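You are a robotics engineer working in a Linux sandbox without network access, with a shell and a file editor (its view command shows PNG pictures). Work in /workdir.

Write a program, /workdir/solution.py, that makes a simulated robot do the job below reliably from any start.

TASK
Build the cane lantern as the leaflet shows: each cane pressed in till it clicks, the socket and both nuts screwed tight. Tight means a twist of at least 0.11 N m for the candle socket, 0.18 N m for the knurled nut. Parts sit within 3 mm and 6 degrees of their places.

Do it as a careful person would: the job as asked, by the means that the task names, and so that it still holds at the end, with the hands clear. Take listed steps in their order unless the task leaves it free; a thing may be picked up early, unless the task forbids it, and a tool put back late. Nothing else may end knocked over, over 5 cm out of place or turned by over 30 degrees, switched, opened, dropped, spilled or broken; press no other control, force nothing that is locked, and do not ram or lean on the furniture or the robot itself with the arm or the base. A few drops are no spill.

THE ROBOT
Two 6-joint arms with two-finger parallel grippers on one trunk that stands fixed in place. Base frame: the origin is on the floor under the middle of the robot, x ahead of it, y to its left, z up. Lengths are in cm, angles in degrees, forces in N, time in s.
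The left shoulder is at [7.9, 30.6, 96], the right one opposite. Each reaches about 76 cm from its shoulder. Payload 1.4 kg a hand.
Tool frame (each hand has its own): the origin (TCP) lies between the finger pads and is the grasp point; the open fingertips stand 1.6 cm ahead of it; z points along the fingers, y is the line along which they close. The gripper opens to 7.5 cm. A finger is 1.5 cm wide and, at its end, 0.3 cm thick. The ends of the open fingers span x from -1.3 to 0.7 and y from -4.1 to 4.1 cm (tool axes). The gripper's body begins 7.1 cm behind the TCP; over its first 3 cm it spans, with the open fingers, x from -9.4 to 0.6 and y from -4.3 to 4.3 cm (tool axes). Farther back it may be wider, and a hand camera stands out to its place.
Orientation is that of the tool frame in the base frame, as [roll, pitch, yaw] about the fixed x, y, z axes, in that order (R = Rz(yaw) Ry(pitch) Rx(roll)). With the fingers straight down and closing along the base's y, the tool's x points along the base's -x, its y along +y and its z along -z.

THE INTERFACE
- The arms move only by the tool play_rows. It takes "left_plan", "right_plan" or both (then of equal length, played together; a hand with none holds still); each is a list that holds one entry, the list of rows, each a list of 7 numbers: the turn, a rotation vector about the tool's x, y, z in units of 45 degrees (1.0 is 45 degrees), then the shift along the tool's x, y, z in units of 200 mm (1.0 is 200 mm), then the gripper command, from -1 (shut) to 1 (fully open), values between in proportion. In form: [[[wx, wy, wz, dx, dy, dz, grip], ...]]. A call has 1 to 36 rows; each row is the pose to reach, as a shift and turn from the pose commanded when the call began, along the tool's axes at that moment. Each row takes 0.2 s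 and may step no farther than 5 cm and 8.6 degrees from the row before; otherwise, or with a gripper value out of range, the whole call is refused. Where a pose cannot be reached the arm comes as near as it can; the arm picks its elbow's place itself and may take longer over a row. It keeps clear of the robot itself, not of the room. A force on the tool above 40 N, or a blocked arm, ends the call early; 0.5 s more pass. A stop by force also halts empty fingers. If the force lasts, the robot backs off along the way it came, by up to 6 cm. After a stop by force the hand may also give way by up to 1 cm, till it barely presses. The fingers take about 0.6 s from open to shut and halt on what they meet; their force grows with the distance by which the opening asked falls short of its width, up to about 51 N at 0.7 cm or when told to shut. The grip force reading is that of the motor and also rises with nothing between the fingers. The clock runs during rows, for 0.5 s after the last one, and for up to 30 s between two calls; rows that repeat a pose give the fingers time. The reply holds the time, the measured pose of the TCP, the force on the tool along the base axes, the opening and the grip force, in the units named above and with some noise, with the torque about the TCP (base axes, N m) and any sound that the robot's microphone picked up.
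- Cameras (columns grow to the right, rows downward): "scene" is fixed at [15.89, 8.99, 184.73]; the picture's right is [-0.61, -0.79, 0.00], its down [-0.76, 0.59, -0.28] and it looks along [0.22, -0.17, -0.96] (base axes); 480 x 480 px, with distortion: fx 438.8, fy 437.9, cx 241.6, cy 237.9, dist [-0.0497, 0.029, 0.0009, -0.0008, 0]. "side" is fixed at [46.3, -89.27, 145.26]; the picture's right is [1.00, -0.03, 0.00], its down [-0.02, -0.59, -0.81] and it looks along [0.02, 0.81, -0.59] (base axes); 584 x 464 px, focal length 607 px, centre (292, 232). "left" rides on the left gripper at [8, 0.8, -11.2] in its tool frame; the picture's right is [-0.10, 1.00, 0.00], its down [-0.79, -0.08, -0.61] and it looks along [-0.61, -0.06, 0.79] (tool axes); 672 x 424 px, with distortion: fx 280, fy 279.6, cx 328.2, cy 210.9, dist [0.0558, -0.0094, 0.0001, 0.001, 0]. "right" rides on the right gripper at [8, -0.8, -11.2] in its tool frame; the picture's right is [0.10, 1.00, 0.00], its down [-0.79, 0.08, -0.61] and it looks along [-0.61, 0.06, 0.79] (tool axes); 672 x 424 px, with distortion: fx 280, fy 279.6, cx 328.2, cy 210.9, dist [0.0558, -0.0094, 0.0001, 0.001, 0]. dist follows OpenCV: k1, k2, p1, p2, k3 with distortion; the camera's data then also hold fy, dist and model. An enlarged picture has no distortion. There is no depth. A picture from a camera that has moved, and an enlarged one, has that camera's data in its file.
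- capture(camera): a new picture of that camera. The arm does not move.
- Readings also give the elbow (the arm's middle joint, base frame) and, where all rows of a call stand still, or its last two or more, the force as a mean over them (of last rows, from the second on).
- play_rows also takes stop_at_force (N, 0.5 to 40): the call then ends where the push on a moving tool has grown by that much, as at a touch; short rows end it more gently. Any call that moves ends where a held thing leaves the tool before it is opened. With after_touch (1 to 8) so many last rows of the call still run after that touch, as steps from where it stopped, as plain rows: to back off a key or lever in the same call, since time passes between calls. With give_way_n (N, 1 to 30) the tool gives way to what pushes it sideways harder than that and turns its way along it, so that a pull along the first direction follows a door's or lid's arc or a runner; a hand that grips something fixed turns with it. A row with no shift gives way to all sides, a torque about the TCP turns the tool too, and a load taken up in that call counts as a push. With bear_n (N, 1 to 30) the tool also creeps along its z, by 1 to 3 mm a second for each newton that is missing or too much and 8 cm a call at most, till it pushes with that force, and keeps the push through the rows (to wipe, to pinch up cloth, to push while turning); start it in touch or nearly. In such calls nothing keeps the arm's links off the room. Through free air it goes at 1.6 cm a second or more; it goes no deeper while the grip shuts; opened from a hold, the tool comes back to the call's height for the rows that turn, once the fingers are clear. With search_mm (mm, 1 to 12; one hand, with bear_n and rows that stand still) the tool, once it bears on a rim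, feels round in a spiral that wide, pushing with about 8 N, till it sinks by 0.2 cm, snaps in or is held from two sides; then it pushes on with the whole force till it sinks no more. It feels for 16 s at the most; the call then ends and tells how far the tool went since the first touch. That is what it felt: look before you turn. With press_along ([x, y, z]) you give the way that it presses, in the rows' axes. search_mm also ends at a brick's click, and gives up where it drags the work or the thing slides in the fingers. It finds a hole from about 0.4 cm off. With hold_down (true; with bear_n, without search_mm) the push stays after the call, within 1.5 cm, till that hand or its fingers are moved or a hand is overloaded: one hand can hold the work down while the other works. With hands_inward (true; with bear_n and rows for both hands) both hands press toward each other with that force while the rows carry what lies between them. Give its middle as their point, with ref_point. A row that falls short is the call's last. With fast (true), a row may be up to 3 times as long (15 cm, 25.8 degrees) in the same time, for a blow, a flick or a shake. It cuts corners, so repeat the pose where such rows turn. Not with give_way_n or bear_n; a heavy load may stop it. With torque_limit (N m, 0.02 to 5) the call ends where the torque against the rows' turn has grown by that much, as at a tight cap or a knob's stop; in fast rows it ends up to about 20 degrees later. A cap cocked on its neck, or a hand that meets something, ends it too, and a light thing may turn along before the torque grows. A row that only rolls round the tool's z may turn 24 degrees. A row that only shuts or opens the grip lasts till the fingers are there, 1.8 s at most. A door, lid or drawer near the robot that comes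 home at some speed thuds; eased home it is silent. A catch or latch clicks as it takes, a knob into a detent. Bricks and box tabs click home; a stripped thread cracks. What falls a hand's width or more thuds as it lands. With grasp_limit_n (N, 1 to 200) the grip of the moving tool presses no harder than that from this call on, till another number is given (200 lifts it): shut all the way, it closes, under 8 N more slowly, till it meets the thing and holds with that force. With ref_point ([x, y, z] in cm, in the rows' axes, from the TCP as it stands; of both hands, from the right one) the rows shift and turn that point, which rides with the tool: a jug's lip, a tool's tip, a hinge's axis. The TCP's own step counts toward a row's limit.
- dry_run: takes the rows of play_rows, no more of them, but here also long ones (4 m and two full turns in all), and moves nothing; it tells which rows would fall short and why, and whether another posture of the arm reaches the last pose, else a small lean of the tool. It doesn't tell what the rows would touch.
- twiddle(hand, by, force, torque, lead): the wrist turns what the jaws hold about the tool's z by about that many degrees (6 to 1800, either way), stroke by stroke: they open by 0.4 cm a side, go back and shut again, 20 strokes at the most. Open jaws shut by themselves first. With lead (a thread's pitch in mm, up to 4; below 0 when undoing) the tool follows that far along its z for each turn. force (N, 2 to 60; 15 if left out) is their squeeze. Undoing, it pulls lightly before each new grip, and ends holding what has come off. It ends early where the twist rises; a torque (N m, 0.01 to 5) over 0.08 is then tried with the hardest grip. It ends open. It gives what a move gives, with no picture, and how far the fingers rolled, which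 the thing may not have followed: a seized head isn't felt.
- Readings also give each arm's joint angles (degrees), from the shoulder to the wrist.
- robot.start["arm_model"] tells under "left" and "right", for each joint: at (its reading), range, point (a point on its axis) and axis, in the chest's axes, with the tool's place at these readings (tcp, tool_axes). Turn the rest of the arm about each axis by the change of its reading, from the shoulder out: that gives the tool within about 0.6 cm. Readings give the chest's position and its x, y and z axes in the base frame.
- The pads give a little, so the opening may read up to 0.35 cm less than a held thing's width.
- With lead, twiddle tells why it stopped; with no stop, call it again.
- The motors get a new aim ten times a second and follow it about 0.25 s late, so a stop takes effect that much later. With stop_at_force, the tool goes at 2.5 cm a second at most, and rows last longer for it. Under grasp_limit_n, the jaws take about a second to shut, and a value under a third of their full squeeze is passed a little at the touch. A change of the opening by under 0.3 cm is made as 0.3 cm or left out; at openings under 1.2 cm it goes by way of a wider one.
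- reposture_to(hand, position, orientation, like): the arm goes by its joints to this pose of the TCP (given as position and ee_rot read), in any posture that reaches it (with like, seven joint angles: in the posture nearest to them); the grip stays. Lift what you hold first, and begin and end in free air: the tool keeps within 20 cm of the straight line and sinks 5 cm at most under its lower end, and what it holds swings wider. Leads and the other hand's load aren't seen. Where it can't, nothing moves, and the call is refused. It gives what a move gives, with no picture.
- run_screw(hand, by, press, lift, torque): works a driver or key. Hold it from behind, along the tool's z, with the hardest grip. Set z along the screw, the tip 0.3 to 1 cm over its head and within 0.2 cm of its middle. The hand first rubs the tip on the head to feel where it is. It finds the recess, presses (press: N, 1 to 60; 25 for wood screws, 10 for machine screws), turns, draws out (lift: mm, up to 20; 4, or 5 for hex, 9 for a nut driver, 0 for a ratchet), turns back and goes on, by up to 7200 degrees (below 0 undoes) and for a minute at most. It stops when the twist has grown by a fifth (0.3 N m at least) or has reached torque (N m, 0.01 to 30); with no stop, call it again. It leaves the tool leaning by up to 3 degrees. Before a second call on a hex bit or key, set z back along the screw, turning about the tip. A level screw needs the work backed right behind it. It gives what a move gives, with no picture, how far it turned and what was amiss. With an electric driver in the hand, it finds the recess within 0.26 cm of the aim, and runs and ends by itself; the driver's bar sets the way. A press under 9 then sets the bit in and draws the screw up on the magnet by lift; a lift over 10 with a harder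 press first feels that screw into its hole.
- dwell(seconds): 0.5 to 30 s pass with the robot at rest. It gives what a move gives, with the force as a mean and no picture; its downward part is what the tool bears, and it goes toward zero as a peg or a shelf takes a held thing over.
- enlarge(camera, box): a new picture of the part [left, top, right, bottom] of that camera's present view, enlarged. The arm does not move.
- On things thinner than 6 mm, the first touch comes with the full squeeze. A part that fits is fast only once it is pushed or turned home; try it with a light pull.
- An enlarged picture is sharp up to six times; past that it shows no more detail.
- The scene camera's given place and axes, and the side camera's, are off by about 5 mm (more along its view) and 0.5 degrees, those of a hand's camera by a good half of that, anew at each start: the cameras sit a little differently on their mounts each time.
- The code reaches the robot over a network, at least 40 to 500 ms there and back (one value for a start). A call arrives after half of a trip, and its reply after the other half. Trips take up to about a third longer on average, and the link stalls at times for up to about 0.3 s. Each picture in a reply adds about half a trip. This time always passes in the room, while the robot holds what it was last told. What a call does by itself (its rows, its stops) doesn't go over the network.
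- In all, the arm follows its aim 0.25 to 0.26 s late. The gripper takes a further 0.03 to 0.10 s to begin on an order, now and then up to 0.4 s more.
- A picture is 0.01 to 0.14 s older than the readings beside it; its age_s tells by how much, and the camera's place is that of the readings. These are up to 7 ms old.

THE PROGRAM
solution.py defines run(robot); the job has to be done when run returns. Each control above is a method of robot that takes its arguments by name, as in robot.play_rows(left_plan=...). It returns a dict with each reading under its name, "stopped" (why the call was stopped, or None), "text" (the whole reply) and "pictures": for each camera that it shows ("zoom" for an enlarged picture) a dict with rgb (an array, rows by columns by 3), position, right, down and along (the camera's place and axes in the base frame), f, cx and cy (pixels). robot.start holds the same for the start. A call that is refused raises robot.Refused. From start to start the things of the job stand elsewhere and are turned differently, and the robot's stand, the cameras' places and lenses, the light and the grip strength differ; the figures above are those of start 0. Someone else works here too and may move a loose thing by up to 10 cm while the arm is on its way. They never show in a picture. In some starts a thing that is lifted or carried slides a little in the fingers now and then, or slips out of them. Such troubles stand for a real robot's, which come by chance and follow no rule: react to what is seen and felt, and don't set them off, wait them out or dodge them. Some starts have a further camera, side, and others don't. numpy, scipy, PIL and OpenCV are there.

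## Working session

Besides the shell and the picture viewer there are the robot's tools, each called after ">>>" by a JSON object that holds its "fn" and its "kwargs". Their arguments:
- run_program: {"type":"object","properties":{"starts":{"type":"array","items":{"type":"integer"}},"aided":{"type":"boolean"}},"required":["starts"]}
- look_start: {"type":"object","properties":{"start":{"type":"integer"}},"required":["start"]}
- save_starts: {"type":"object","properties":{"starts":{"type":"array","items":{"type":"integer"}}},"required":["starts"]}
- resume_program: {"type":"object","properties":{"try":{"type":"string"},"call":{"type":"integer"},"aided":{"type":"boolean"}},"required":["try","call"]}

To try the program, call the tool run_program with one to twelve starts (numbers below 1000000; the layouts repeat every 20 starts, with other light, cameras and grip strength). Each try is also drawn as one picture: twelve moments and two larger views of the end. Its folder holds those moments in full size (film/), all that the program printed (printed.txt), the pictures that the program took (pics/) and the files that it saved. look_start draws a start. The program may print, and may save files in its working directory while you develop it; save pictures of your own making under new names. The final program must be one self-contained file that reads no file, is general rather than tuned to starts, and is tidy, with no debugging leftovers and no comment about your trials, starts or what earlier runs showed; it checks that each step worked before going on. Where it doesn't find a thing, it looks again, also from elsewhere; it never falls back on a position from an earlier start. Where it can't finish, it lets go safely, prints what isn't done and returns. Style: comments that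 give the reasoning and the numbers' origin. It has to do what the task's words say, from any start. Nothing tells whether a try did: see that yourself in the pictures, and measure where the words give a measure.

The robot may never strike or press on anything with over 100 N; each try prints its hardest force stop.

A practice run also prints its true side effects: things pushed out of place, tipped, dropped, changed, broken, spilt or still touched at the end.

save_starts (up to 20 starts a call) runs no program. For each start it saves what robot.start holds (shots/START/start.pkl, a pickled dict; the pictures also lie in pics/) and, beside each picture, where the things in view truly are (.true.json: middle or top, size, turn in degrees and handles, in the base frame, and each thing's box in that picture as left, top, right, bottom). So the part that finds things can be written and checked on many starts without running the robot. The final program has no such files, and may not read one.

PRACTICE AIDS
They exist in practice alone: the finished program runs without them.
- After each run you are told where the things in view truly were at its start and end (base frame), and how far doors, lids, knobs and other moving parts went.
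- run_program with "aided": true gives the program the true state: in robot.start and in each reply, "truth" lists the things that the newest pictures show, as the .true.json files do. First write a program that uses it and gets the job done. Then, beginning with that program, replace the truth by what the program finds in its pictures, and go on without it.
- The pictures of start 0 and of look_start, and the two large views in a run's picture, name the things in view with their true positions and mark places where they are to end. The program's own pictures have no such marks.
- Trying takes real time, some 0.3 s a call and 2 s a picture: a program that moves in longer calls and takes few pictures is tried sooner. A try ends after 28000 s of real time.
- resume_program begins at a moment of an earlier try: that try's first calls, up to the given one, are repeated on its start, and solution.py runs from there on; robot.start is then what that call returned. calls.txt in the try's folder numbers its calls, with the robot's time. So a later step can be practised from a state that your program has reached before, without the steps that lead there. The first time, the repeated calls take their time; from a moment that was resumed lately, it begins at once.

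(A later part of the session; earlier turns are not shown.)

```bash
cd /workdir; cat src/i_build.py
```

```text
# ---------------------------------------------------------------- the job

THREAD_PITCH = 0.125
HALVES = (range(1, 7), range(8, 14))  # the stations on either side of the line through the posts


class Builder:
    """The leaflet's steps.  Each can be begun again after a setback."""

    def __init__(self, robot):
        self.arms = [Arm(robot, side) for side in ('right', 'left')]
        self.bench = Bench(robot, self.arms)
        self.planner, self.hands = Planner(self.bench), Hands(self.bench)
        self.fitted = {}  # the parts on the lantern, with their seats in its frame
        self.racked = {arm.side: list(range(6)) for arm in self.arms}
        self.halves = None
        self.astray = set()  # parts that may have fallen over
        self.misses = 0  # how often the fingers have closed on nothing for the present cane
        self.thread_left = {}  # how far each screwed part is reckoned to stand above its seat

    # Keeping the books

    def loose(self):
        return [name for name in LOOSE if name not in self.fitted]

    def note_fitted(self, name, seat):
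        self.fitted[name] = seat
        shape = BARE_FOOT
        for station in HOLES:
            if 'cane %d' % station not in self.fitted:
                shape += FOOT_HOLE.at(STATIONS[station])
        for part, place in self.fitted.items():
            added = SHAPES[kind_of(part)].at(place)
            shape += added.as_screen() if kind_of(part) in ('socket', 'candle', 'glass', 'nut') else added
        self.bench.shapes['foot'] = shape

    def seat_of(self, name, station=None):
        return FITTINGS[kind_of(name)].seat * UP + (0 if station is None else STATIONS[station])

    def on_lantern(self, seat):
        return levelled(self.bench.poses['foot'], self.bench.table) @ frame(seat)

    # Making room

    def strain(self, places, yaw):
        """How hard the arms would have to stretch for a lantern at each of these places.

        With the fingers nearly upright they reach about 46 cm for screwing and 50 cm for pressing; within 36 cm
        of the trunk they have little room.
        """
        stations = places[:, None] + carried(upright(0, yaw), STATIONS)
        right, left = (flat_distance(stations, arm.shoulder) for arm in self.arms)
        centre = np.min([flat_distance(places, arm.shoulder) for arm in self.arms], 0)
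        posts = np.minimum(right, left)[:, list(POSTS)].max(1)
        canes = np.min([np.maximum(right[:, a].max(1), left[:, b].max(1)) for a, b in (HALVES, HALVES[::-1])], 0)
        cramped = 36 - flat_distance(places, np.zeros(3))
        return sum((excess.clip(0) / 3.5) ** 2 for excess in (centre - 45, posts - 46, canes - 50, cramped))

    def in_the_way(self, places):
        """For each loose part, whether it stands too near a lantern at each of these places."""
        return {name: flat_distance(places, self.bench.poses[name][:3, 3]) < PLATE_RADIUS + SHAPES[kind_of(name)].radius + 2
                for name in self.loose()}

    def place_foot(self):
        """Stand the foot where both arms can work on it, clearing as few things away as may be."""
        bench = self.bench
        bench.look_out('foot')
        start = levelled(bench.poses['foot'], bench.table)
        places = self.planner.free_places(PLATE_RADIUS, ['foot'] + self.loose(), 5)
        crowd = sum(self.in_the_way(places).values())
        sites = [(cost, upright(place, yaw)) for yaw in range(0, 180, 15)
                 for cost, place in zip(self.strain(places, yaw) + 1.2 * crowd + 0.8, places) if cost < 8]
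        sites.sort(key=lambda site: site[0])
        staying = self.strain(start[None, :3, 3], bearing(start[:3, 0]))[0]
        for cost, site in sites[:60]:
            if cost > staying:
                return
            blockers = [name for name, near in self.in_the_way(site[:3, 3]).items() if near]
            with bench.leaving_out(blockers):
                if not self.plan_foot(site):
                    continue
            if not all(self.shift(name, site) for name in blockers):
                continue
            bench.look_out('foot')
            plan = self.plan_foot(site)
            if plan:
                self.take('foot', plan)
                return self.hands.set_down(plan.arm, plan.put, site)
        raise Setback('there is no place for the foot')

    def plan_foot(self, site):
        return self.planner.plan('foot', levelled(self.bench.poses['foot'], self.bench.table), site)

    def shift(self, name, site, taker=None):
        """Move a loose part to a free place clear of the lantern's site, and handy for the arm that is to take it.
        False if there is no way."""
        self.bench.look_out(name)
        seen = levelled(self.bench.poses[name], self.bench.table)
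        inward = toward(bearing(self.bench.nearest_arm(seen[:3, 3]).shoulder - seen[:3, 3]))
        for nearer in (0, 0.6, 1.2):  # at full stretch, a thing may prove that much nearer than it looks from afar
            start = self.bench.poses[name] = frame(seen[:3, 3] + nearer * inward, seen[:3, :3])
            ideal, options = self.planner.plan(name, None, start, LEANS), []
            for place in self.parking_places(name, start, site, taker) if ideal else ():
                plan = self.planner.plan(name, start, place, LEANS, [ideal.arm])
                options += [(plan, place)] if plan else []
                if plan and plan.cost < ideal.cost + 1.5:
                    break
            if options:
                plan, place = min(options, key=lambda option: option[0].cost)
                self.take(name, plan)
                self.hands.set_down(plan.arm, plan.put, place)
                return True
        return False

    def parking_places(self, name, start, site, taker):
        radius = SHAPES[kind_of(name)].radius
        places = self.planner.free_places(radius, [name], 3)
        places = places[flat_distance(places, site[:3, 3]) > PLATE_RADIUS + radius + 4]
        barrels = np.vstack([self.bench.barrels([name]), [*site[:2, 3], PLATE_RADIUS, 0, 0]])
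        gap = (flat_distance(places[:, None], barrels[:, :3]) - barrels[:, 2]).min(1) - radius
        mover = self.bench.nearest_arm(start[:3, 3])
        far = flat_distance(start[:3, 3], mover.shoulder)
        handy = max(40, far - 24)  # a hand that leans far forward cannot come close
        cost = (np.abs(flat_distance(places, mover.shoulder) - handy) - 5).clip(0) / 3 + (7 - gap).clip(0) / 2
        cost += flat_distance(places, start[:3, 3]) / 20 + (31 - flat_distance(places, np.zeros(3))).clip(0)
        passed_on = cost + (flat_distance(places, (taker or mover).shoulder) - 43).clip(0) / 2
        return [frame(place, start[:3, :3]) for each in (passed_on, cost) for place in places[np.argsort(each)[:24:2]]]

    # Taking a part and fitting it

    def take(self, name, plan):
        bench = self.bench
        self.hands.approach(plan.arm, name, name, plan.take)
        self.hands.close_on(plan.arm, bench.poses[name])
        del bench.poses[name]
        self.hands.lift(plan.arm, bench.shapes[name], 2.5)

    def fetch(self, name, seat):
        """Take a loose part in a hold that suits its seat.  If that is much more awkward than the seat itself
        demands, the part is first moved to a better place, by the other arm if need be."""
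        bench, planner, worth = self.bench, self.planner, 100 if FITTINGS[kind_of(name)].twist else 0
        for patience in (1.3, 1.7, np.inf) if worth else (2.2, 2.6, np.inf):
            bench.look_out(name)
            start, end = levelled(bench.poses[name], bench.table), self.on_lantern(seat)
            ideals = [ideal for arm in self.arms if (ideal := planner.plan(name, None, end, arms=[arm], worth=worth))]
            if not ideals:
                break
            ideal = min(ideals, key=lambda plan: plan.cost + (plan.arm is not bench.nearest_arm(start[:3, 3])))
            plan = planner.plan(name, start, end, worth=worth)
            if plan and plan.cost < ideal.cost + patience:
                self.take(name, plan)
                return plan
            if patience < np.inf:
                self.shift(name, bench.poses['foot'], ideal.arm)
        raise Setback('the %s cannot be brought to its place' % name)

    def hover_over(self, name, seat):
        """The height over its seat at which a part clears all that stands under it."""
        radius, lantern = SHAPES[kind_of(name)].radius, self.bench.shapes['foot']
        tops = [b[4] for b in lantern.barrels + lantern.screens if flat_distance(seat, b[:3]) < radius + b[2]]
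        return max(FITTINGS[kind_of(name)].mouth, max(tops) - seat[2]) + 1.5

    def fit(self, name, station=None):
        """Put a part in its place.  One that is screwed gets its first turn before it is let go."""
        seat, fitting, hands = self.seat_of(name, station), FITTINGS[kind_of(name)], self.hands
        plan = self.fetch(name, seat)
        arm = plan.arm
        goal = hands.lower_into(arm, 'foot', plan.put, seat, fitting, self.hover_over(name, seat))
        resting = raised(goal, hands.height_over(arm, goal))
        self.note_placed(arm, seat)
        if fitting.twist:
            self.thread_left[name] = fitting.rest - THREAD_PITCH * plan.angle / 360
            hands.screw(arm, resting, plan.angle, 67.5, [0.05])
            resting = arm.pose
        arm.steer(resting, learn=False)
        hands.let_go(arm)

    def note_placed(self, arm, seat):
        if not self.hands.has_hold(arm):
            raise Lost(arm.name)
        self.note_fitted(arm.name, seat)

    def fit_nut(self, name):
        """Nuts and posts are paired from right to left, so that neither nut has to cross over."""
        taken = [seat[0] for part, seat in self.fitted.items() if kind_of(part) == 'nut']
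        posts = sorted((k for k in POSTS if STATIONS[k, 0] not in taken), key=lambda k: self.on_lantern(STATIONS[k])[1, 3])
        nuts = sorted((part for part in self.loose() if kind_of(part) == 'nut'), key=lambda part: self.bench.poses[part][1, 3])
        self.fit(name, posts[nuts.index(name)])

    def fit_cane(self, side):
        """Press the nearest cane of an arm's rack into the farthest free hole of its half, so that none of
        them stands in the camera's way."""
        bench, hands, rack = self.bench, self.hands, side + ' rack'
        arm = next(arm for arm in self.arms if arm.side == side)
        self.halves = self.halves or self.share_out_holes()
        free = [k for k in self.halves[side] if 'cane %d' % k not in self.fitted]
        station = max(free, key=lambda k: flat_distance(self.on_lantern(STATIONS[k])[:3, 3], arm.shoulder))
        name, seat, rest = 'cane %d' % station, self.seat_of('cane', station), self.racked[side][1:]
        dropped = name in bench.poses
        if dropped:
            plan = self.fetch(name, seat)
        elif self.misses % 2:  # a dropped cane that is neither on the table nor back in its rack may be in its hole
            plan = self.draw(arm, name, 'foot', seat, seat)
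        else:
            plan = self.draw(arm, name, rack, RACK_PLACES[self.racked[side][0]], seat)
        bench.shapes[rack] = rack_with(rest)
        goal = hands.lower_into(plan.arm, 'foot', plan.put, seat, FITTINGS['cane'], self.hover_over(name, seat))
        if not hands.snap_in(plan.arm, goal):
            if dropped:
                self.lay_down(plan.arm)
            raise Setback('a cane did not click')
        self.note_placed(plan.arm, seat)
        self.racked[side], self.misses = rest, 0
        hands.let_go(plan.arm)

    def draw(self, arm, name, marker, place, seat):
        """Pull a cane out of a hole, in a hold that suits its seat."""
        bench = self.bench
        plan = self.planner.plan(name, levelled(bench.poses[marker], bench.table) @ frame(place), self.on_lantern(seat), arms=[arm])
        if not plan:
            raise Setback('a cane is out of reach')
        self.hands.approach(arm, name, marker, plan.take)
        self.hands.close_on(arm, bench.poses[marker] @ frame(place))
        self.hands.lift(arm, CANE, RACK_TOP + 1)
        return plan

    def share_out_holes(self):
        def stretch(halves):
            return max(flat_distance(carried(self.bench.poses['foot'], STATIONS[half]), arm.shoulder).max()
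                       for arm, half in zip(self.arms, halves))
        return dict(zip(('right', 'left'), min((HALVES, HALVES[::-1]), key=stretch)))

    def tighten(self, name):
        """Screw a part down stroke by stroke.  Pressing on it keeps the foot from turning along."""
        bench, hands, seat = self.bench, self.hands, self.fitted[name]
        grasp, fitting = grasp_of(name), FITTINGS[kind_of(name)]
        plan = self.planner.plan(name, None, self.on_lantern(seat), worth=150)
        if not plan:
            raise Setback('the %s is out of reach' % name)
        arm, angle = plan.arm, plan.angle
        hand = raised(plan.put, 0.2)  # pressing sinks the fingertips that much, and rubbing on the ring would pass for twist
        hold = inv(self.on_lantern(seat)) @ hand @ frame([0, -arm.middle, 0])
        hands.approach(arm, name, 'foot', raised(hand, self.thread_left[name]))
        idle, down = [0.05], False
        for _ in range(int(3500 / angle)):
            arm.grip(0, 200 if down else 30)
            if not hands.has_hold(arm):
                raise Setback('the fingers missed the %s' % name)
            start = bench.poses['foot'] @ frame(seat) @ hold
            start = raised(start, hands.height_over(arm, start))
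            if down:
                # The readings scatter by 0.04 N m, so the twist is taken well past the one asked.
                down, twist = False, hands.pull_tight(arm, start, np.median(idle) + 1.3 * fitting.twist + 0.1)
                if twist - np.median(idle) > fitting.twist + 0.06:
                    arm.steer(arm.pose, learn=False)
                    return hands.let_go(arm)
            else:
                down = hands.screw(arm, start, angle, 67.5 if self.thread_left[name] > 0.2 else 22.5, idle)
            turned = wrapped(heading_of(start) - heading_of(arm.pose))
            self.thread_left[name] = max(0.0, self.thread_left[name] - THREAD_PITCH * turned / 360)
            arm.steer(arm.pose, learn=False)
            arm.grip(grasp.opening)
            bench.spot(arm, 'foot', 1.5)
            start = raised(bench.poses['foot'] @ frame(seat) @ hold, self.thread_left[name])
            hands.turn(arm, raised(start, 0.5), wrapped(heading_of(start) - heading_of(arm.pose)), 0)
            arm.settle(start, 0.2, 0.25)
        raise Setback('the %s does not get tight' % name)

    # Setbacks

    def put_back(self, arm):
        """Return the load to where it was taken."""
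        (hand, pose), rack, places = arm.origin, arm.side + ' rack', RACK_PLACES[self.racked[arm.side][:1]]
        if np.any(flat_distance(carried(self.bench.poses[rack], places), pose[:3, 3]) < 1):
            arm.steer(self.hands.lower_into(arm, rack, hand, places[0], INTO_RACK, INTO_RACK.mouth + 1.5), learn=False)
            self.hands.let_go(arm)
        else:
            self.hands.set_down(arm, hand, levelled(pose, self.bench.table))

    def empty_hands(self):
        for arm in self.arms:
            if arm.load and arm.name not in self.fitted:
                arm.grip(arm.opening)
                if self.hands.has_hold(arm):
                    self.put_back(arm)
                else:
                    self.note_astray(arm.name)
            if arm.name:
                self.hands.let_go(arm)

    def note_astray(self, name):
        if FALLEN + kind_of(name) in SHAPES:
            self.astray.add(name)

    def stand_up(self, name):
        """Take a fallen part with the fingers leaning forward by 45 degrees, and lean them back as far."""
        bench, planner, fallen = self.bench, self.planner, FALLEN + name
        if not self.lies_handy(fallen, levelled(bench.poses[fallen], bench.table)):
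            self.lay_out(fallen)
        start = levelled(bench.poses[fallen], bench.table)
        plan = planner.plan(fallen, None, start, [45])
        if not plan:
            raise Setback('the %s cannot be picked up' % fallen)
        arm, (shape, laid) = plan.arm, bench.shapes[fallen].laid
        hold = inv(laid) @ planner.holds(fallen, 45)[0]
        for place in self.parking_places(name, start, bench.poses['foot'], arm):
            cost, hand, _ = planner.best_way(arm, name, place, hold, rise_over(name))
            if cost < 4:
                self.take(fallen, plan._replace(take=plan.put))
                arm.move(*arm.way_up(arm.pose, 5), speed=6)
                arm.held = max((arm.held @ upright(0, yaw) @ laid for yaw in (0, 180)), key=lambda T: T[2, 3])
                arm.name, arm.load, arm.origin = name, shape, (hand, place)
                return self.hands.set_down(arm, hand, place)
        raise Setback('there is no place to stand the %s' % name)

    def lay_down(self, arm):
        """A cane's ends look alike, but only one clicks.  Let go at a slant, with the lower end toward the arm, it
        comes to lie so that stand_up turns it over."""
        name, grip = arm.name, inv(arm.held)
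        hold = frame(R=rot([0, 45, 0])) @ upright(0, -heading_of(grip)) @ grip
        for place in self.parking_places(name, arm.origin[1], self.bench.poses['foot'], arm):
            cost, hand, _ = self.planner.best_way(arm, name, place, hold, rise_over(name))
            if cost < 4:
                self.bench.travel(arm, raised(hand, 2))
                self.hands.feel_down(arm, hand, 2, -0.5)
                self.note_astray(name)
                return self.hands.let_go(arm)

    def lies_handy(self, fallen, pose):
        plan = self.planner.plan(fallen, None, pose, [45])
        return plan and plan.cost < lean_cost(45) + 1.5

    def lay_out(self, fallen):
        """Move a fallen part to where a leaning hand can get at it."""
        bench, planner = self.bench, self.planner
        start = levelled(bench.poses[fallen], bench.table)
        places = planner.free_places(bench.shapes[fallen].radius, [fallen], 3)
        for place in places[np.argsort(flat_distance(places, start[:3, 3]))][::8]:
            for end in (upright(place, bearing(place - arm.shoulder)) for arm in self.arms):
                plan = self.lies_handy(fallen, end) and planner.plan(fallen, start, end)
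                if plan:
                    self.take(fallen, plan)
                    self.hands.set_down(plan.arm, plan.put, end)
                    return bench.look_out(fallen)

    def recover(self, setback):
        """Get both hands empty and clear, and find again whatever is not where it was."""
        bench, lost = self.bench, setback.name if isinstance(setback, Lost) else 'nothing'
        self.empty_hands()
        self.note_astray(lost)
        self.misses += kind_of(lost) == 'cane' and lost not in bench.poses
        for side, places in self.racked.items():
            bench.shapes[side + ' rack'] = rack_with(places)
        for name in list(self.astray):
            if bench.seek(name) == FALLEN + name:
                self.stand_up(name)
            self.astray.remove(name)
        large = [name for name in LARGE if name == lost or name not in bench.poses]
        if large or (lost in LOOSE and lost != 'glass') or any(name not in bench.poses for name in self.loose()):
            bench.survey(large + self.loose())
        if self.fitted or 'foot' in large:
            bench.look_out('foot')

    def attempt(self, step, recover):
        """Try a step up to seven times, whatever goes wrong.  Returns the last setback if it never worked."""
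        setback = None
        for _ in range(7):
            try:
                if setback:
                    recover(setback)
                step()
                return None
            except Exception as trouble:
                setback = trouble
        return setback

    def prepare(self):
        self.bench.poses.clear()
        self.bench.survey(LARGE + LOOSE)
        self.bench.calibrate()

    def withdraw(self):
        self.empty_hands()
        for arm in self.arms:
            self.bench.park(arm)

    def steps(self):
        return [('finding the parts', self.prepare), ('standing the foot ready', self.place_foot),
                ('starting the socket', partial(self.fit, 'socket')),
                ('tightening the socket', partial(self.tighten, 'socket')),
                ('the candle', partial(self.fit, 'candle')), ('the glass', partial(self.fit, 'glass')),
                *[('cane %d' % (k + 1), partial(self.fit_cane, 'right' if k < 6 else 'left')) for k in range(12)],
                ('the ring', partial(self.fit, 'ring')),
                ('starting nut 1', partial(self.fit_nut, 'nut 1')), ('tightening nut 1', partial(self.tighten, 'nut 1')),
                ('starting nut 2', partial(self.fit_nut, 'nut 2')), ('tightening nut 2', partial(self.tighten, 'nut 2'))]


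def run(robot):
    builder = Builder(robot)
    steps = builder.steps()
    while steps and not (setback := builder.attempt(steps[0][1], builder.recover)):
        steps.pop(0)
    if builder.attempt(builder.withdraw, lambda _: None):
        print('The hands could not be drawn clear.')
    if steps:
        print('Stopped because %s.  Not done: %s.' % (setback, ', '.join(what for what, _ in steps)))
    else:
        print('The lantern is built.')
```

```bash
cd /workdir; cat dev_hooks.py x11.py x17.py; cat t45.py t23.py sb.sh
```

```text
# ======================================================= DEV HOOKS
import pickle,base64,time,sys,traceback
np.set_printoptions(precision=2,suppress=True,linewidth=200)
class D: n=0;pic=0;plays=[];t=0;truth=None;ck=0;save=True
def log(*a):
    with open('log.txt','a') as f: print('[%d %.0fs]'%(D.n,D.t),*a,file=f)
def fm(T): return '%s yaw %.1f tilt %.1f'%(T[:3,3],bearing(T[:3,0]),tilt_of(T))
class Spy:
    def __init__(s,r): s.r=r;s.start=r.start;s.Refused=r.Refused
    def __getattr__(s,k):
        def call(**kw):
            rep=getattr(s.r,k)(**kw);D.n+=1;D.t=rep.get('time',D.t);D.truth=rep.get('truth',D.truth)
            extra={a:b for a,b in rep.items() if not a.startswith(('left_','right_','chest')) and a not in('time','text','pictures','truth') and b is not None and 'joints allow' not in a and k not in('enlarge','capture')}
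            if extra: log('  ',k,extra)
            return rep
        return call
def overlay(fit):
    im=fit.view.rgb[...,::-1].copy()
    for c in fit.view.fingers:
        p=fit.view.project(c);cv2.polylines(im,[np.int32(p[ConvexHull(p).vertices])],True,(255,128,0),1)
    if hasattr(fit,'on_edge'):
      for p,o in zip(fit.pixels,fit.on_edge): cv2.circle(im,tuple(np.int32(p*16)),12,(0,255,0) if o else (0,0,255),-1,cv2.LINE_AA,4)
    return im
_fi=Fit.__init__
def _fit(s,view,shape,*a,**k):
    _fi(s,view,shape,*a,**k);D.pic+=1;nm='f%04d_%d.jpg'%(D.n,D.pic)
    log('   fit',nm,'r%.1f'%shape.radius,'sup %.2f n %d'%(s.support,s.count),'step',s.step)
    if D.save: cv2.imwrite(nm,overlay(s),[cv2.IMWRITE_JPEG_QUALITY,80])
Fit.__init__=_fit
_pl=Arm.play
def _play(s,commands,*a,**k):
    q0=s.q.copy();r=_pl(s,commands,*a,**k)
    D.plays.append((s.side,D.n,q0,[s.solve(c)[0] for c in commands[-4:]],s.solve(s.read)[0],s.q.copy(),k));return r
Arm.play=_play
def shot(robot,cam,pts,name):
    v=View(robot.start0['pictures'][cam]) if hasattr(robot,'start0') and 0 else D.cams.get(cam)
    if v is None: return
    p=robot.enlarge(camera=cam,box=v.box_round(pts))['pictures']['zoom'];cv2.imwrite('s%04d_%s.jpg'%(D.n,name),p['rgb'][...,::-1])
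def checkpoint(obj,name):
    import io
    class P(pickle.Pickler):
        def persistent_id(s,o): return 'robot' if isinstance(o,Spy) else None
        def reducer_override(s,o):
            if type(o).__name__ in CLS and not isinstance(o,type): return (dict,(),None,None,iter([('__cls',type(o).__name__),('__d',{k:v for k,v in o.__dict__.items() if k not in('_tones','warm','green','light')})]))
            return NotImplemented
    b=io.BytesIO();P(b).dump((obj,D.n,D.cams));import zlib;open('ck_%s.pkl'%name,'wb').write(zlib.compress(b.getvalue(),1));log('CHECKPOINT',name,'call',D.n)
CLS=('Bench','Arm','Shape','View','TopView','Builder','Grasp','Hold','Calibration','Hands','Planner')
def restore(robot,path):
    import io,zlib
    class U(pickle.Unpickler):
        def persistent_load(s,i): return robot
    memo={}
    def fix(o):
        if id(o) in memo: return memo[id(o)]
        if isinstance(o,dict) and '__cls' in o:
            c=globals()[o['__cls']];n=c.__new__(c);memo[id(o)]=n;n.__dict__.update({k:fix(v) for k,v in o['__d'].items()})
            if c is View:n._tones=None
            if c is Shape: n.__dict__.setdefault('block',None);n.__dict__.setdefault('laid',None)
            return n
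        if isinstance(o,dict): return {k:fix(v) for k,v in o.items()}
        if isinstance(o,(list,tuple)): return type(o)(fix(v) for v in o)
        return o
    raw=U(io.BytesIO(zlib.decompress(open(path,'rb').read()))).load();obj,D.n,D.cams=fix(raw);return obj
def dev_run(body):
    def run(robot):
        spy=Spy(robot);D.cams={c:View(p) for c,p in robot.start.get('pictures',{}).items() if c in('scene','side')};D.truth=robot.start.get('truth')
        try: body(spy)
        except Exception: log(traceback.format_exc())
        pickle.dump(D.plays,open('plays.pkl','wb'))
    return run
def tr(name):
    for t in D.truth or []:
        if t['name']==name: return {k:v for k,v in t.items() if k not in('name','box','size','foot_top_z')}
def sync(h,robot,n):
    D.n=n
    for a in h.arms: a.take_readings(robot.start);a.command=a.read.copy();a.opening=a.width;a.load=None
def ty(n): return (tr(n) or {}).get('yaw')

def _wrap(cls,name,before=None,after=None):
    f=getattr(cls,name);static=isinstance(cls.__dict__[name],staticmethod)
    def g(*a,**k):
        if before: log(name+'>',*before(*a,**k))
        r=f(*a,**k)
        if after: log('  '+name,*after(r,*a,**k))
        return r
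    setattr(cls,name,staticmethod(g) if static else g)
TN={'foot':'lantern foot','ring':'lantern ring','socket':'candle socket','candle':'short candle','glass':'lantern glass','cane':'lantern cane','nut':'knurled nut'}
def tnear(name,p):
    c=[t for t in D.truth or [] if t['name']==TN.get(kind_of(name).replace(FALLEN,''),name)]
    if not c: return ''
    t=min(c,key=lambda t:flat_distance(t['centre'],p));return 'TRUE %s z%s yaw %s tilt %s'%(t['centre'][:2],t['foot_top_z'],t['yaw'],t['tilt'])
def _miss(arm,goal): return gap_to(goal@arm.tip,arm.pose@arm.tip)
_wrap(Arm,'steer',after=lambda r,s,goal,**k:('z %.2f'%(goal@s.tip)[2,3],'miss',_miss(s,goal)))
_wrap(Arm,'press',after=lambda r,s,goal,F:(F,'z %.2f'%(goal@s.tip)[2,3],'miss',_miss(s,goal),'F',s.reply[s.side+'_contact_force']))
_wrap(Arm,'grip',after=lambda r,s,*a:(a,'width',s.width))
_wrap(Bench,'spot',after=lambda r,s,arm,name,*a:(name,fm(s.poses[name]),tnear(name,s.poses[name][:3,3])))
_wrap(Hands,'look_in_hand',after=lambda r,s,arm,*a:(arm.name,'sup %.2f'%r,fm(arm.pose@arm.held),'pinch',s.pinch_in_hand(arm),'mid %.2f'%arm.middle,tnear(arm.name,arm.pose[:3,3])))
_wrap(Hands,'approach',before=lambda s,arm,name,marker,hand:(arm.side,name,hand[:3,3],'heading %.0f lean %.0f'%(heading_of(hand),180-tilt_of(hand))))
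_wrap(Hands,'lower_into',before=lambda s,arm,marker,hand,*a:(arm.side,arm.name,hand[:3,3],'heading %.0f lean %.0f'%(heading_of(hand),180-tilt_of(hand))),after=lambda r,s,arm,*a:('height %.2f'%s.height_over(arm,r),))
_wrap(Hands,'turn',after=lambda r,arm,hand,a,b,**k:('z %.2f'%carried(arm.pose,PINCH)[2],'%.0f-%.0f'%(a,b),k.get('press',''),'lag %.1f'%wrapped(heading_of(arm.pose)-heading_of(hand)+b),'off',carried(arm.pose,PINCH)-carried(hand,PINCH),'M %.2f'%arm.twist))
def drive(robot,B,first=0,last=99):
    for i,(what,step) in enumerate(B.steps()):
        if first<=i<=last:
            log('=== STEP',i,what);D.save=i>0;r=B.attempt(step,B.recover)
            if r: log('GAVE UP',i,what,r);print('GAVE UP',i,what,r);B.attempt(B.withdraw,lambda _:None);return
            checkpoint(B,'%02d'%i)
    B.withdraw()
    log('ALL DONE');print('ALL DONE')
def resume(robot,run,step):
    B=restore(robot,glob.glob('/workdir/runs/%s*/ck_%02d.pkl'%(run,step))[0])
    B.__dict__.setdefault('astray',set());B.__dict__.setdefault('misses',0)
    for s in B.racked: B.bench.shapes[s+' rack']=rack_with(B.racked[s])
    for n in LOOSE: B.bench.shapes[n]=SHAPES[kind_of(n)]
    for n,s in list(B.fitted.items()): B.note_fitted(n,s)
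    return B
import glob

def peek(arm,name):
    p=carried(arm.pose,PINCH);arm.look(p+np.array([[.3,.3,.3],[-.3,-.3,-.3],[.3,-.3,0],[-.3,.3,0]])*2)
    f=tr('lantern foot') or {};post=''
    if f: post=np.array(f['centre'][:2])+6.2*toward(np.array([0,180])+f['yaw'])[:,:2]
    log('   PEEK',tnear(name,p),'posts',str(post).replace('\n',''),'est',(arm.pose@arm.held)[:3,3] if arm.held is not None else '')

def things():
    return '; '.join('%s %s z%s y%s t%s'%(t['name'].split()[-1],t['centre'][:2],t['foot_top_z'][0],t['yaw'],t['tilt']) for t in D.truth or [] if 'cane' not in t['name'] or t['tilt']>5 or abs(t['foot_top_z'][0]-74.6)>.3)
_wrap(Builder,'recover',before=lambda s,e:('SETBACK',repr(e),[(a.side,a.name,a.width,a.reply['stopped']) for a in s.arms],''.join(l.split(', in ')[1].split()[0]+'>' for l in traceback.format_tb(e.__traceback__) if ', in g' not in l)))
_wrap(Bench,'scene_views',after=lambda r,s:())
_rd=Bench.read_off
def _read_off(s,views,names,error,others=()):
    if s.top_view is not None and D.truth: s.robot.capture(camera='scene');log('  TRUTH',things())
    r=_rd(s,views,names,error,others);log('  found',{k:(round(float(T[0,3]),1),round(float(T[1,3]),1)) for k,T in r[1].items()});return r
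Bench.read_off=_read_off
_wrap(Calibration,'discord',after=lambda r,s:('%.1f'%r,len(s.sightings)))
_wrap(Hands,'sink',after=lambda r,s,arm,*a:(arm.name,'%.2f'%r))
_sm=Hands.sound_mouth
def _sound(s,arm,*a):
    h=arm.held.copy();_sm(s,arm,*a);log('  sounded',arm.name,(arm.held-h)[:3,3])
Hands.sound_mouth=_sound
_lg=Hands.let_go
def _let_go(s,arm):
    name=arm.name;_lg(s,arm);b=s.bench
    if 'foot' in b.poses and flat_distance(arm.pose[:3,3],b.poses['foot'][:3,3])<9 and name!='foot':
        v=arm.look(carried(b.poses['foot'],FOOT.hull(1)));t=[x for x in D.truth or [] if flat_distance(x['centre'],arm.pose[:3,3])<12]
        pickle.dump((name,cv2.imencode('.jpg',v.rgb,[1,95])[1],v.pose,v.f,v.centre,v.fingers,b.poses['foot'],t),open('after_%04d.pkl'%D.n,'wb'));log('  after',name,tnear(name,carried(arm.pose,PINCH)),tnear('foot',arm.pose[:3,3]))
Hands.let_go=_let_go

_wrap(Bench,'seek',after=lambda r,s,name:(name,'->',r))
_wrap(Bench,'stand_off',after=lambda r,s,arm,near,m:('shift',(r-near)[:3,3],'low %.1f'%(carried(r,arm.bulk())[:,2].min()-s.table)))
_wrap(Builder,'stand_up',before=lambda s,n:(n,),after=lambda r,s,n:(n,fm(s.bench.poses[n])))
_wrap(Builder,'lay_out',before=lambda s,n:(n,))
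_mv=Arm.move
def _move(s,*g,**k):
    if s.load is not None and len(g)>1: log('   carry',s.name,'top %.1f'%(max(carried(T,s.bulk())[:,2].min() for T in g)-74),'to',g[-1][:2,3])
    return _mv(s,*g,**k)
Arm.move=_move
_wrap(Builder,'lay_down',before=lambda s,a:(a.name,),after=lambda r,s,a:(a.name,a.pose[:3,3],a.reply.get('heard')))
@dev_run
def run(robot):
    drive(robot,Builder(robot))
@dev_run
def run(robot):
    a=Arm.__new__(Arm)
    B=resume(robot,'040_start84',0);a=B.arms[1];a.take_readings(robot.start);a.opening=3.2
    pl=[p for p in pickle.load(open('/workdir/runs/040_start84/plays.pkl','rb')) if p[1]==70][0]
    a.command=a.forward(pl[3][-1])[0]@inv(a.forward(pl[4])[0])@a.read
    def show(t):
        r=a.reply;print(t,'cmd',a.solve(a.command)[0].round(1),'q',a.q,'F',r['left_contact_force'],'M',r['left_moment'],'elbow',r['left_elbow'],r.get('stopped'),[k for k in r if 'reach' in k])
    print(robot.start['text'][:900]);show('start')
    side=View(robot.capture(camera='side')['pictures']['side'])
    def pic(n):
        p=robot.enlarge(camera='side',box=side.box_round(a.read[:3,3]+np.array([[-22,0,-8],[14,0,26]])))['pictures']['zoom'];cv2.imwrite('side_%s.png'%n,p['rgb'][...,::-1])
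    pic('a');c=a.command.copy()
    a.play([c]*5);show('rest')
    for roll in (-8,-16,-24,-16,-8,0,8,16,24,32,16,0):
        a.play(a.line(a.command,c@upright(0,roll),3)+[c@upright(0,roll)]*3);show('roll %d'%roll)
        if roll==24: pic('b')
    inward=toward(bearing(a.shoulder-c[:3,3]))
    for d in (1,2,4,7):
        T=frame(c[:3,3]+d*inward,c[:3,:3]);a.play(a.line(a.command,T,3)+[T]*3);show('in %d'%d)
from lib import *
import glob
run,lo,hi=sys.argv[1],int(sys.argv[2]),int(sys.argv[3])
class R: pass
r=R();r.start=pickle.load(open('shots/4/start.pkl','rb'))
A={s:Arm(r,s) for s in('left','right')}
for side,n,q0,qc,qr,q,k in pickle.load(open('runs/%s/plays.pkl'%run,'rb')):
    if lo<=n<=hi:
        a=A[side];C=a.forward(qc[-1])[0];M=a.forward(qr)[0]
        print(n,side,'cmd',qc[-1].round(0),'q',q.round(0),'qr-q',(qr-q).round(1),'gap',gap_to(C,M).round(2),C[:3,3].round(1))
from lib import *
L=pickle.load(open('tmp/layouts.pkl','rb'));st=pickle.load(open('shots/0/start.pkl','rb'))
def mk(k):
    B=Builder(FakeRobot(st));b=B.bench;P,top,grid,b.others=L[k];b.poses=dict(P)
    tv=TopView.__new__(TopView);tv.top=top;tv.grid=grid;tv.table=74;tv.eye=np.array([15.9,9,184.7]);tv.likely=np.min([flat_distance(grid,a.shoulder) for a in B.arms],0)<76;b.top_view=tv
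    b.look_out=lambda n:None
    out=[]
    def d(p,n): return '%s:%s%d/%.1f'%(n[0]+n[-1],p.arm.side[0],round(180-tilt_of(p.take)),p.cost)+('a%d'%p.angle if p.angle else '')
    def take(name,plan): out.append(d(plan,name));plan.arm.name=name;del b.poses[name]
    def set_down(arm,put,place): b.poses[arm.name]=place;out.append('->(%.0f,%.0f,%.0f)'%(*place[:2,3],bearing(place[:,0])))
    B.take=take;B.hands.set_down=set_down
    return B,out
for k in map(int,sys.argv[1:]):
    t=time.time();B,out=mk(k);b=B.bench
    try:
        B.place_foot();out.append('|')
        for n in('socket','candle','glass'):
            s=B.seat_of(n);B.fetch(n,s);B.note_fitted(n,s)
        B.halves=B.share_out_holes();out.append('|')
        for arm in B.arms:
            side=arm.side;rack=side+' rack'
            for i in range(6):
                free = [k for k in B.halves[side] if 'cane %d' % k not in B.fitted]
                station = max(free, key=lambda k: flat_distance(B.on_lantern(STATIONS[k])[:3, 3], arm.shoulder))
                name, seat, place = 'cane %d' % station, B.seat_of('cane', station), min(B.racked[side])
                start = levelled(b.poses[rack], b.table) @ frame(RACK_PLACES[place])
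                p = B.planner.plan(name, start, B.on_lantern(seat), arms=[arm]);out.append('%d/%.0f'%(round(180-tilt_of(p.take)),p.cost) if p else 'NONE')
                B.racked[side].remove(place);b.shapes[rack] = rack_with(B.racked[side]);B.note_fitted(name,seat)
        out.append('|')
        def fit(n,st_=None):
            s=B.seat_of(n,st_);B.fetch(n,s);B.note_fitted(n,s)
            if 'nut' in n: p=B.planner.plan(n,None,B.on_lantern(s),worth=150);out.append('T%s%d/%d'%(p.arm.side[0],round(180-tilt_of(p.put)),p.angle))
        B.fit=fit;fit('ring');B.fit_nut('nut 1');B.fit_nut('nut 2')
    except Setback as e: out.append('FAIL '+str(e))
    print(k,*out,'%.0fs'%(time.time()-t),flush=True)
for d in runs/$1_start*; do echo "== ${d##*start} $(grep -cE ' sink ' $d/log.txt) sinks"; grep -E "SETBACK|GAVE|Error|thud|crack|out of reach" $d/log.txt | sed "s/recover> SETBACK//;s/attempt><lambda>>//;s/\[('right.*\] //" | cut -c1-170 | head -${2:-5}; done
```

```bash
cd /workdir; L=runs/040_start88/log.txt; grep -nE "SETBACK|STEP|CHECK|out of reach|GAVE" $L | cut -c1-220 | head -40; python3 t45.py 040_start88 318 335; sed -n 318,332p runs/040_start88/calls.txt | cut -c1-200
```

```text
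1:[0 0s] === STEP 0 finding the parts
61:[68 129s] CHECKPOINT 00 call 68
62:[68 129s] === STEP 1 standing the foot ready
86:[93 175s] CHECKPOINT 01 call 93
87:[93 175s] === STEP 2 starting the socket
141:[139 245s] CHECKPOINT 02 call 139
142:[139 245s] === STEP 3 tightening the socket
291:[276 481s] CHECKPOINT 03 call 276
292:[276 481s] === STEP 4 the candle
343:[320 542s] CHECKPOINT 04 call 320
344:[320 542s] === STEP 5 the glass
350:[326 555s]    play_rows {'right hand out of reach, approached as far as the arm can': "row 2 (row 2: the arm can't take that pose from this posture; short by 0.4 cm and 0.0 degrees)"}
351:[326 555s] recover> SETBACK Setback('a move was cut short') [('right', None, 7.49, None), ('left', None, 7.49, None)] attempt>fit>fetch>take>approach>_move>move>run_rows>
359:[335 577s] recover> SETBACK Setback('the hand does not follow') [('right', 'glass', 7.49, None), ('left', None, 7.49, None)] attempt>fit>fetch>take>approach>steer>
368:[346 603s] recover> SETBACK Setback('the hand does not follow') [('right', 'glass', 7.49, None), ('left', None, 7.49, None)] attempt>fit>fetch>take>approach>steer>
377:[357 628s] recover> SETBACK Setback('the hand does not follow') [('right', 'glass', 7.49, None), ('left', None, 7.49, None)] attempt>fit>fetch>take>approach>steer>
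386:[368 654s] recover> SETBACK Setback('the hand does not follow') [('right', 'glass', 7.49, None), ('left', None, 7.49, None)] attempt>fit>fetch>take>approach>steer>
395:[379 680s] recover> SETBACK Setback('the hand does not follow') [('right', 'glass', 7.49, None), ('left', None, 7.49, None)] attempt>fit>fetch>take>approach>steer>
404:[390 706s] GAVE UP 5 the glass the hand does not follow
318 right cmd [34. 45. 81. 52. 89. -3.] q [34. 45. 81. 52. 90. -3.] qr-q [ 0.   0.  -0.1  0.1 -0.   0. ] gap [-0.02 -0.14  0.24 -0.17  0.09 -0.1 ] [39.8 -7.2 81.1]
319 right cmd [34. 42. 77. 58. 89. -3.] q [34. 43. 78. 58. 90. -3.] qr-q [ 0.1  0.  -0.1  0.  -0.   0. ] gap [-0.03 -0.09 -0.32 -0.28  0.36  0.  ] [39.7 -7.4 84.4]
321 right cmd [ 18.  31.  89.  24. 116.  37.] q [ 18.  32.  89.  25. 115.  37.] qr-q [-0.   0.  -0.1  0.1 -0.  -0. ] gap [-0.05  0.05 -0.14 -0.03  0.79  0.41] [ 55.7 -19.3  90. ]
323 right cmd [ 8. 65. 25. 66. 89.  1.] q [ 8. 65. 25. 66. 89.  1.] qr-q [ 0.1  0.2 -0.5  0.2  0.   0. ] gap [ 0.01  0.01  0.58 -0.12 -0.39 -0.21] [ 61.5 -21.7  89.2]
324 right cmd [ 8. 68. 25. 63. 89.  1.] q [ 8. 67. 26. 63. 89.  1.] qr-q [ 0.1  0.4 -0.9  0.5  0.  -0. ] gap [ 0.    0.06  0.58 -0.11 -0.44 -0.21] [ 62.3 -21.6  86.8]
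326 right cmd [ 8. 77.  8. 70. 89.  1.] q [ 8. 77. 19. 69. 89.  1.] qr-q [ 0.   1.  -2.1  1.2  0.  -0. ] gap [-2.76 -0.54 -4.75 -1.51  8.95 -0.08] [ 62.8 -21.3  86. ]
327 right cmd [ 27.  15. 107.  52.  77. -75.] q [ 27.  10. 111.  45.  80. -75.] qr-q [-0.   0.  -0.   0.   0.1  0.1] gap [ 1.73  0.05  1.58  1.2  -8.54 -0.25] [ 36.7 -15.2  89. ]
329 right cmd [ -0.  55.  41.  74.  65. -76.] q [ -1.  48.  47.  68.  63. -76.] qr-q [ 0.1 -0.1  0.2 -0.1  0.1  0.1] gap [ 1.37  0.08  4.53  1.14 -8.96 -0.03] [ 57.4 -26.9  90. ]
331 right cmd [ 9. 49. 58. 39. 89.  2.] q [ 8. 42. 61. 33. 89.  1.] qr-q [ 0.  -0.  -0.  -0.   0.   0.1] gap [ 1.44  0.11  5.66  1.8  -9.22  0.3 ] [ 62.3 -21.2  89.6]
332 right cmd [ 9. 50. 62. 34. 89.  2.] q [ 8. 44. 64. 28. 89.  1.] qr-q [ 0.   0.1 -0.1  0.   0.  -0. ] gap [ 1.79  0.16  5.83  1.8  -9.27  0.3 ] [ 62.3 -21.1  87. ]
334 right cmd [ 9. 49. 65. 31. 89.  2.] q [ 8. 44. 67. 26. 89.  1.] qr-q [ 0.   0.  -0.1 -0.   0.  -0. ] gap [ 1.98  0.19  5.51  1.77 -8.97  0.29] [ 62.  -21.2  86.1]
335 right cmd [ 9. 51. 68. 27. 89.  2.] q [ 8. 46. 68. 22. 89.  1.] qr-q [ 0.   0.  -0.1  0.1 -0.   0. ] gap [ 2.39  0.33  5.79  1.8  -9.24  0.29] [ 62.  -21.2  83.6]
318 540.0 s play_rows
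319 541.8 s play_rows
320 541.9 s enlarge
321 546.9 s play_rows
322 546.9 s enlarge
323 551.9 s play_rows
324 553.5 s play_rows
325 553.6 s enlarge
326 554.9 s play_rows
327 560.7 s play_rows
328 560.8 s enlarge
329 565.2 s play_rows
330 565.3 s enlarge
331 571.8 s play_rows
332 573.4 s play_rows
```

```bash
cd /workdir; L=runs/040_start84/log.txt; grep -nE "SETBACK|STEP|CHECK|out of reach|GAVE" $L | cut -c1-220 | head -30; python3 t45.py 040_start84 66 80; cat t46.py; cat lib.py; cat ed.py
```

```text
1:[0 0s] === STEP 0 finding the parts
57:[64 127s] CHECKPOINT 00 call 64
58:[64 127s] === STEP 1 standing the foot ready
66:[72 144s]    play_rows {'stopped': 'stopped in row 2 (left hand): the force on the tool passed its limit at 40 N (the readings are from after the stop); the commanded pose is now the measured one', 'left hand out of r
67:[72 144s] recover> SETBACK Setback('a move was cut short') [('right', None, 7.49, None), ('left', None, 3.24, 'stopped in row 2 (left hand): the force on the tool passed its limit at 40 N (the readings are from after 
87:[82 170s]    play_rows {'stopped': 'stopped in row 2 (left hand): the force on the tool passed its limit at 40 N (the readings are from after the stop); the commanded pose is now the measured one', 'left hand out of r
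88:[82 170s] recover> SETBACK Setback('a move was cut short') [('right', None, 7.49, None), ('left', None, 3.24, 'stopped in row 2 (left hand): the force on the tool passed its limit at 40 N (the readings are from after 
108:[92 196s]    play_rows {'stopped': 'stopped in row 2 (left hand): the force on the tool passed its limit at 40 N (the readings are from after the stop); the commanded pose is now the measured one', 'left hand out of 
109:[92 196s] recover> SETBACK Setback('a move was cut short') [('right', None, 7.49, None), ('left', None, 3.24, 'stopped in row 2 (left hand): the force on the tool passed its limit at 40 N (the readings are from after
127:[100 211s]    play_rows {'stopped': 'stopped in row 2 (left hand): the force on the tool passed its limit at 40 N (the readings are from after the stop); the commanded pose is now the measured one', 'left hand out of
128:[100 211s] recover> SETBACK Setback('a move was cut short') [('right', None, 7.49, None), ('left', None, 3.24, 'stopped in row 2 (left hand): the force on the tool passed its limit at 40 N (the readings are from afte
149:[110 237s]    play_rows {'left hand out of reach, approached as far as the arm can': 'row 1 (row 1: joint 4 at its end (1 is at the shoulder); short by 0.5 cm and 0.0 degrees)', 'stops so far': '4, the hardest at 40 
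150:[110 237s] recover> SETBACK Setback('a move was cut short') [('right', None, 7.49, None), ('left', None, 3.24, None)] attempt>place_foot>take>approach>_move>move>run_rows>
151:[111 238s]    play_rows {'stopped': 'stopped in row 2 (left hand): the force on the tool passed its limit at 40 N (the readings are from after the stop); the commanded pose is now the measured one', 'left hand out of
152:[111 238s] recover> SETBACK Setback('a move was cut short') [('right', None, 7.49, None), ('left', None, 3.24, 'stopped in row 2 (left hand): the force on the tool passed its limit at 40 N (the readings are from afte
176:[122 267s] GAVE UP 1 standing the foot ready the hand does not follow
67 left cmd [ 24.  37.  75.  61.  75. -77.] q [ 24.  37.  75.  61.  75. -77.] qr-q [-0.  -0.   0.1 -0.1  0.  -0. ] gap [ 0.02 -0.05  0.22  0.16 -0.26  0.14] [47.1 11.9 88.9]
69 left cmd [ 37.  65.  29.  83.  87. -20.] q [ 37.  65.  30.  76.  86. -20.] qr-q [-0.   0.  -0.   0.   0.1  0. ] gap [ 2.15 -1.58 -0.66 -3.88 -4.63  0.07] [44.7  1.2 87.4]
70 left cmd [ 37.  67.  25.  84.  87. -20.] q [ 37.  66.  28.  73.  86. -20.] qr-q [-0.  -0.2  0.4 -0.2  0.   0. ] gap [ 3.11 -2.29 -0.82 -5.64 -6.9   0.07] [44.9  1.1 87.2]
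72 left cmd [ 38.  71.  17.  88.  87. -20.] q [ 37.  68.  28.  72.  86. -20.] qr-q [-0.   0.1 -0.1  0.1  0.1  0. ] gap [ 2.77 -1.72 -3.03 -4.35 -4.97  0.31] [45.2  0.5 87.5]
73 left cmd [ 24.  39.  70.  63.  75. -77.] q [ 24.  40.  69.  65.  75. -77.] qr-q [-0.1 -0.1  0.1 -0.1  0.   0. ] gap [-0.13 -0.05  0.2   0.37  0.68  0.12] [47.8 11.1 89.3]
75 left cmd [ 45.  28.  88.  58. 112.  84.] q [ 46.  28.  88.  59. 112.  84.] qr-q [-0.   0.   0.1 -0.1  0.1  0. ] gap [-0.11  0.05  0.75 -0.09 -0.09 -0.08] [36.3  2.1 89.2]
77 left cmd [ 24.  37.  75.  61.  75. -77.] q [ 24.  36.  74.  62.  75. -77.] qr-q [-0.   0.   0.  -0.  -0.1 -0.1] gap [-0.14 -0.05  1.17 -0.04 -0.71  0.1 ] [47.1 11.8 89. ]
79 left cmd [ 37.  65.  29.  83.  87. -20.] q [ 37.  62.  31.  76.  86. -20.] qr-q [-0.  -0.1  0.2 -0.1  0.1  0.1] gap [ 1.81 -1.43  1.52 -4.53 -5.48 -0.21] [44.6  1.2 87.4]
80 left cmd [ 37.  67.  25.  84.  87. -20.] q [ 37.  65.  27.  74.  86. -20.] qr-q [-0.1  0.   0.1 -0.2  0.   0. ] gap [ 3.09 -2.42  0.92 -6.43 -7.93 -0.27] [44.8  1.1 87.2]
from lib import *
import glob,zlib,io
exec(open('dev_hooks.py').read().split("CLS=")[1].split("def dev_run")[0].join(["CLS=",""]));
class D: pass
out=[]
for d in sorted(glob.glob('runs/03[1269]*')+glob.glob('runs/040*')):
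    f=d+'/ck_00.pkl'
    if not os.path.exists(f): continue
    try: B=restore(None,f)
    except Exception as e: print(d,e);continue
    A={a.side:a for a in B.arms}
    for s,a in A.items():
        P=[p for p in pickle.load(open(d+'/plays.pkl','rb')) if p[0]==s and p[3][-1][2]>20 and p[3][-1][3]>70]
        if not P: continue
        p=max(P,key=lambda p:p[3][-1][3]);off=a.offsets(p[5])
        out.append((p[3][-1][3]+off[3],d[5:],s,p[3][-1][3],p[5][3],off))
for o in sorted(out,key=lambda o:-o[0])[:32]: print('%.1f %s %s cmd %.1f read %.1f defl %.1f'%(*o[:5],o[3]-o[4]),o[5].round(1))
import glob,pickle,sys,time,json,os
for _f in sorted(glob.glob('/workdir/src/[a-x]_*.py')): exec(compile(open(_f).read(),_f,'exec'))
np.set_printoptions(precision=2,suppress=True,linewidth=160)
def overlay(fit,im=None):
    im=fit.view.rgb[...,::-1].copy() if im is None else im
    for c in fit.view.fingers:
        p=fit.view.project(c);cv2.polylines(im,[np.int32(p[ConvexHull(p).vertices])],True,(255,128,0),1)
    if hasattr(fit,'on_edge'):
      for p,o in zip(fit.pixels,fit.on_edge): cv2.circle(im,tuple(np.int32(p*16)),12,(0,255,0) if o else (0,0,255),-1,cv2.LINE_AA,4)
    return im
class FakeRobot:
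    def __init__(s,st): s.start=st
def scatter(series,xr,yr,title='',size=(440,300)):
    im=np.full((size[1],size[0],3),255,np.uint8);X=lambda x:int((x-xr[0])/(xr[1]-xr[0])*size[0]);Y=lambda y:int((yr[1]-y)/(yr[1]-yr[0])*size[1])
    cv2.line(im,(0,Y(0)),(size[0],Y(0)),(150,)*3);cv2.line(im,(X(0),0),(X(0),size[1]),(150,)*3);cv2.rectangle(im,(0,0),(size[0]-1,size[1]-1),(0,0,0))
    for (xs,ys),c in zip(series,[(255,0,0),(0,0,255),(0,160,0),(0,0,0)]):
        for x,y in zip(xs,ys): cv2.circle(im,(X(x),Y(y)),2,c,-1)
    cv2.putText(im,'%s x%s y%s'%(title,xr,yr),(4,14),0,.45,(0,0,0));return im
def loadpic(base):
    p=json.load(open(base+'.json'));p['rgb']=cv2.imread(base+'.png')[...,::-1].copy();return p
def scene_set(run,n):
    d='/workdir/runs/%s/pics/'%run
    return [View(loadpic(d+'%03d_scene'%n))]+[View(loadpic(d+'%03d_zoom'%k)) for k in range(n+1,n+9)]
def sub(path, old, new, count=1):
    s=open(path).read()
    assert old in s, (path, old[:70])
    open(path,'w').write(s.replace(old,new,count))
def between(path, a, b, new):
    s=open(path).read(); i=s.index(a); j=s.index(b,i) if b else len(s)
    open(path,'w').write(s[:i]+new+s[j:])
```

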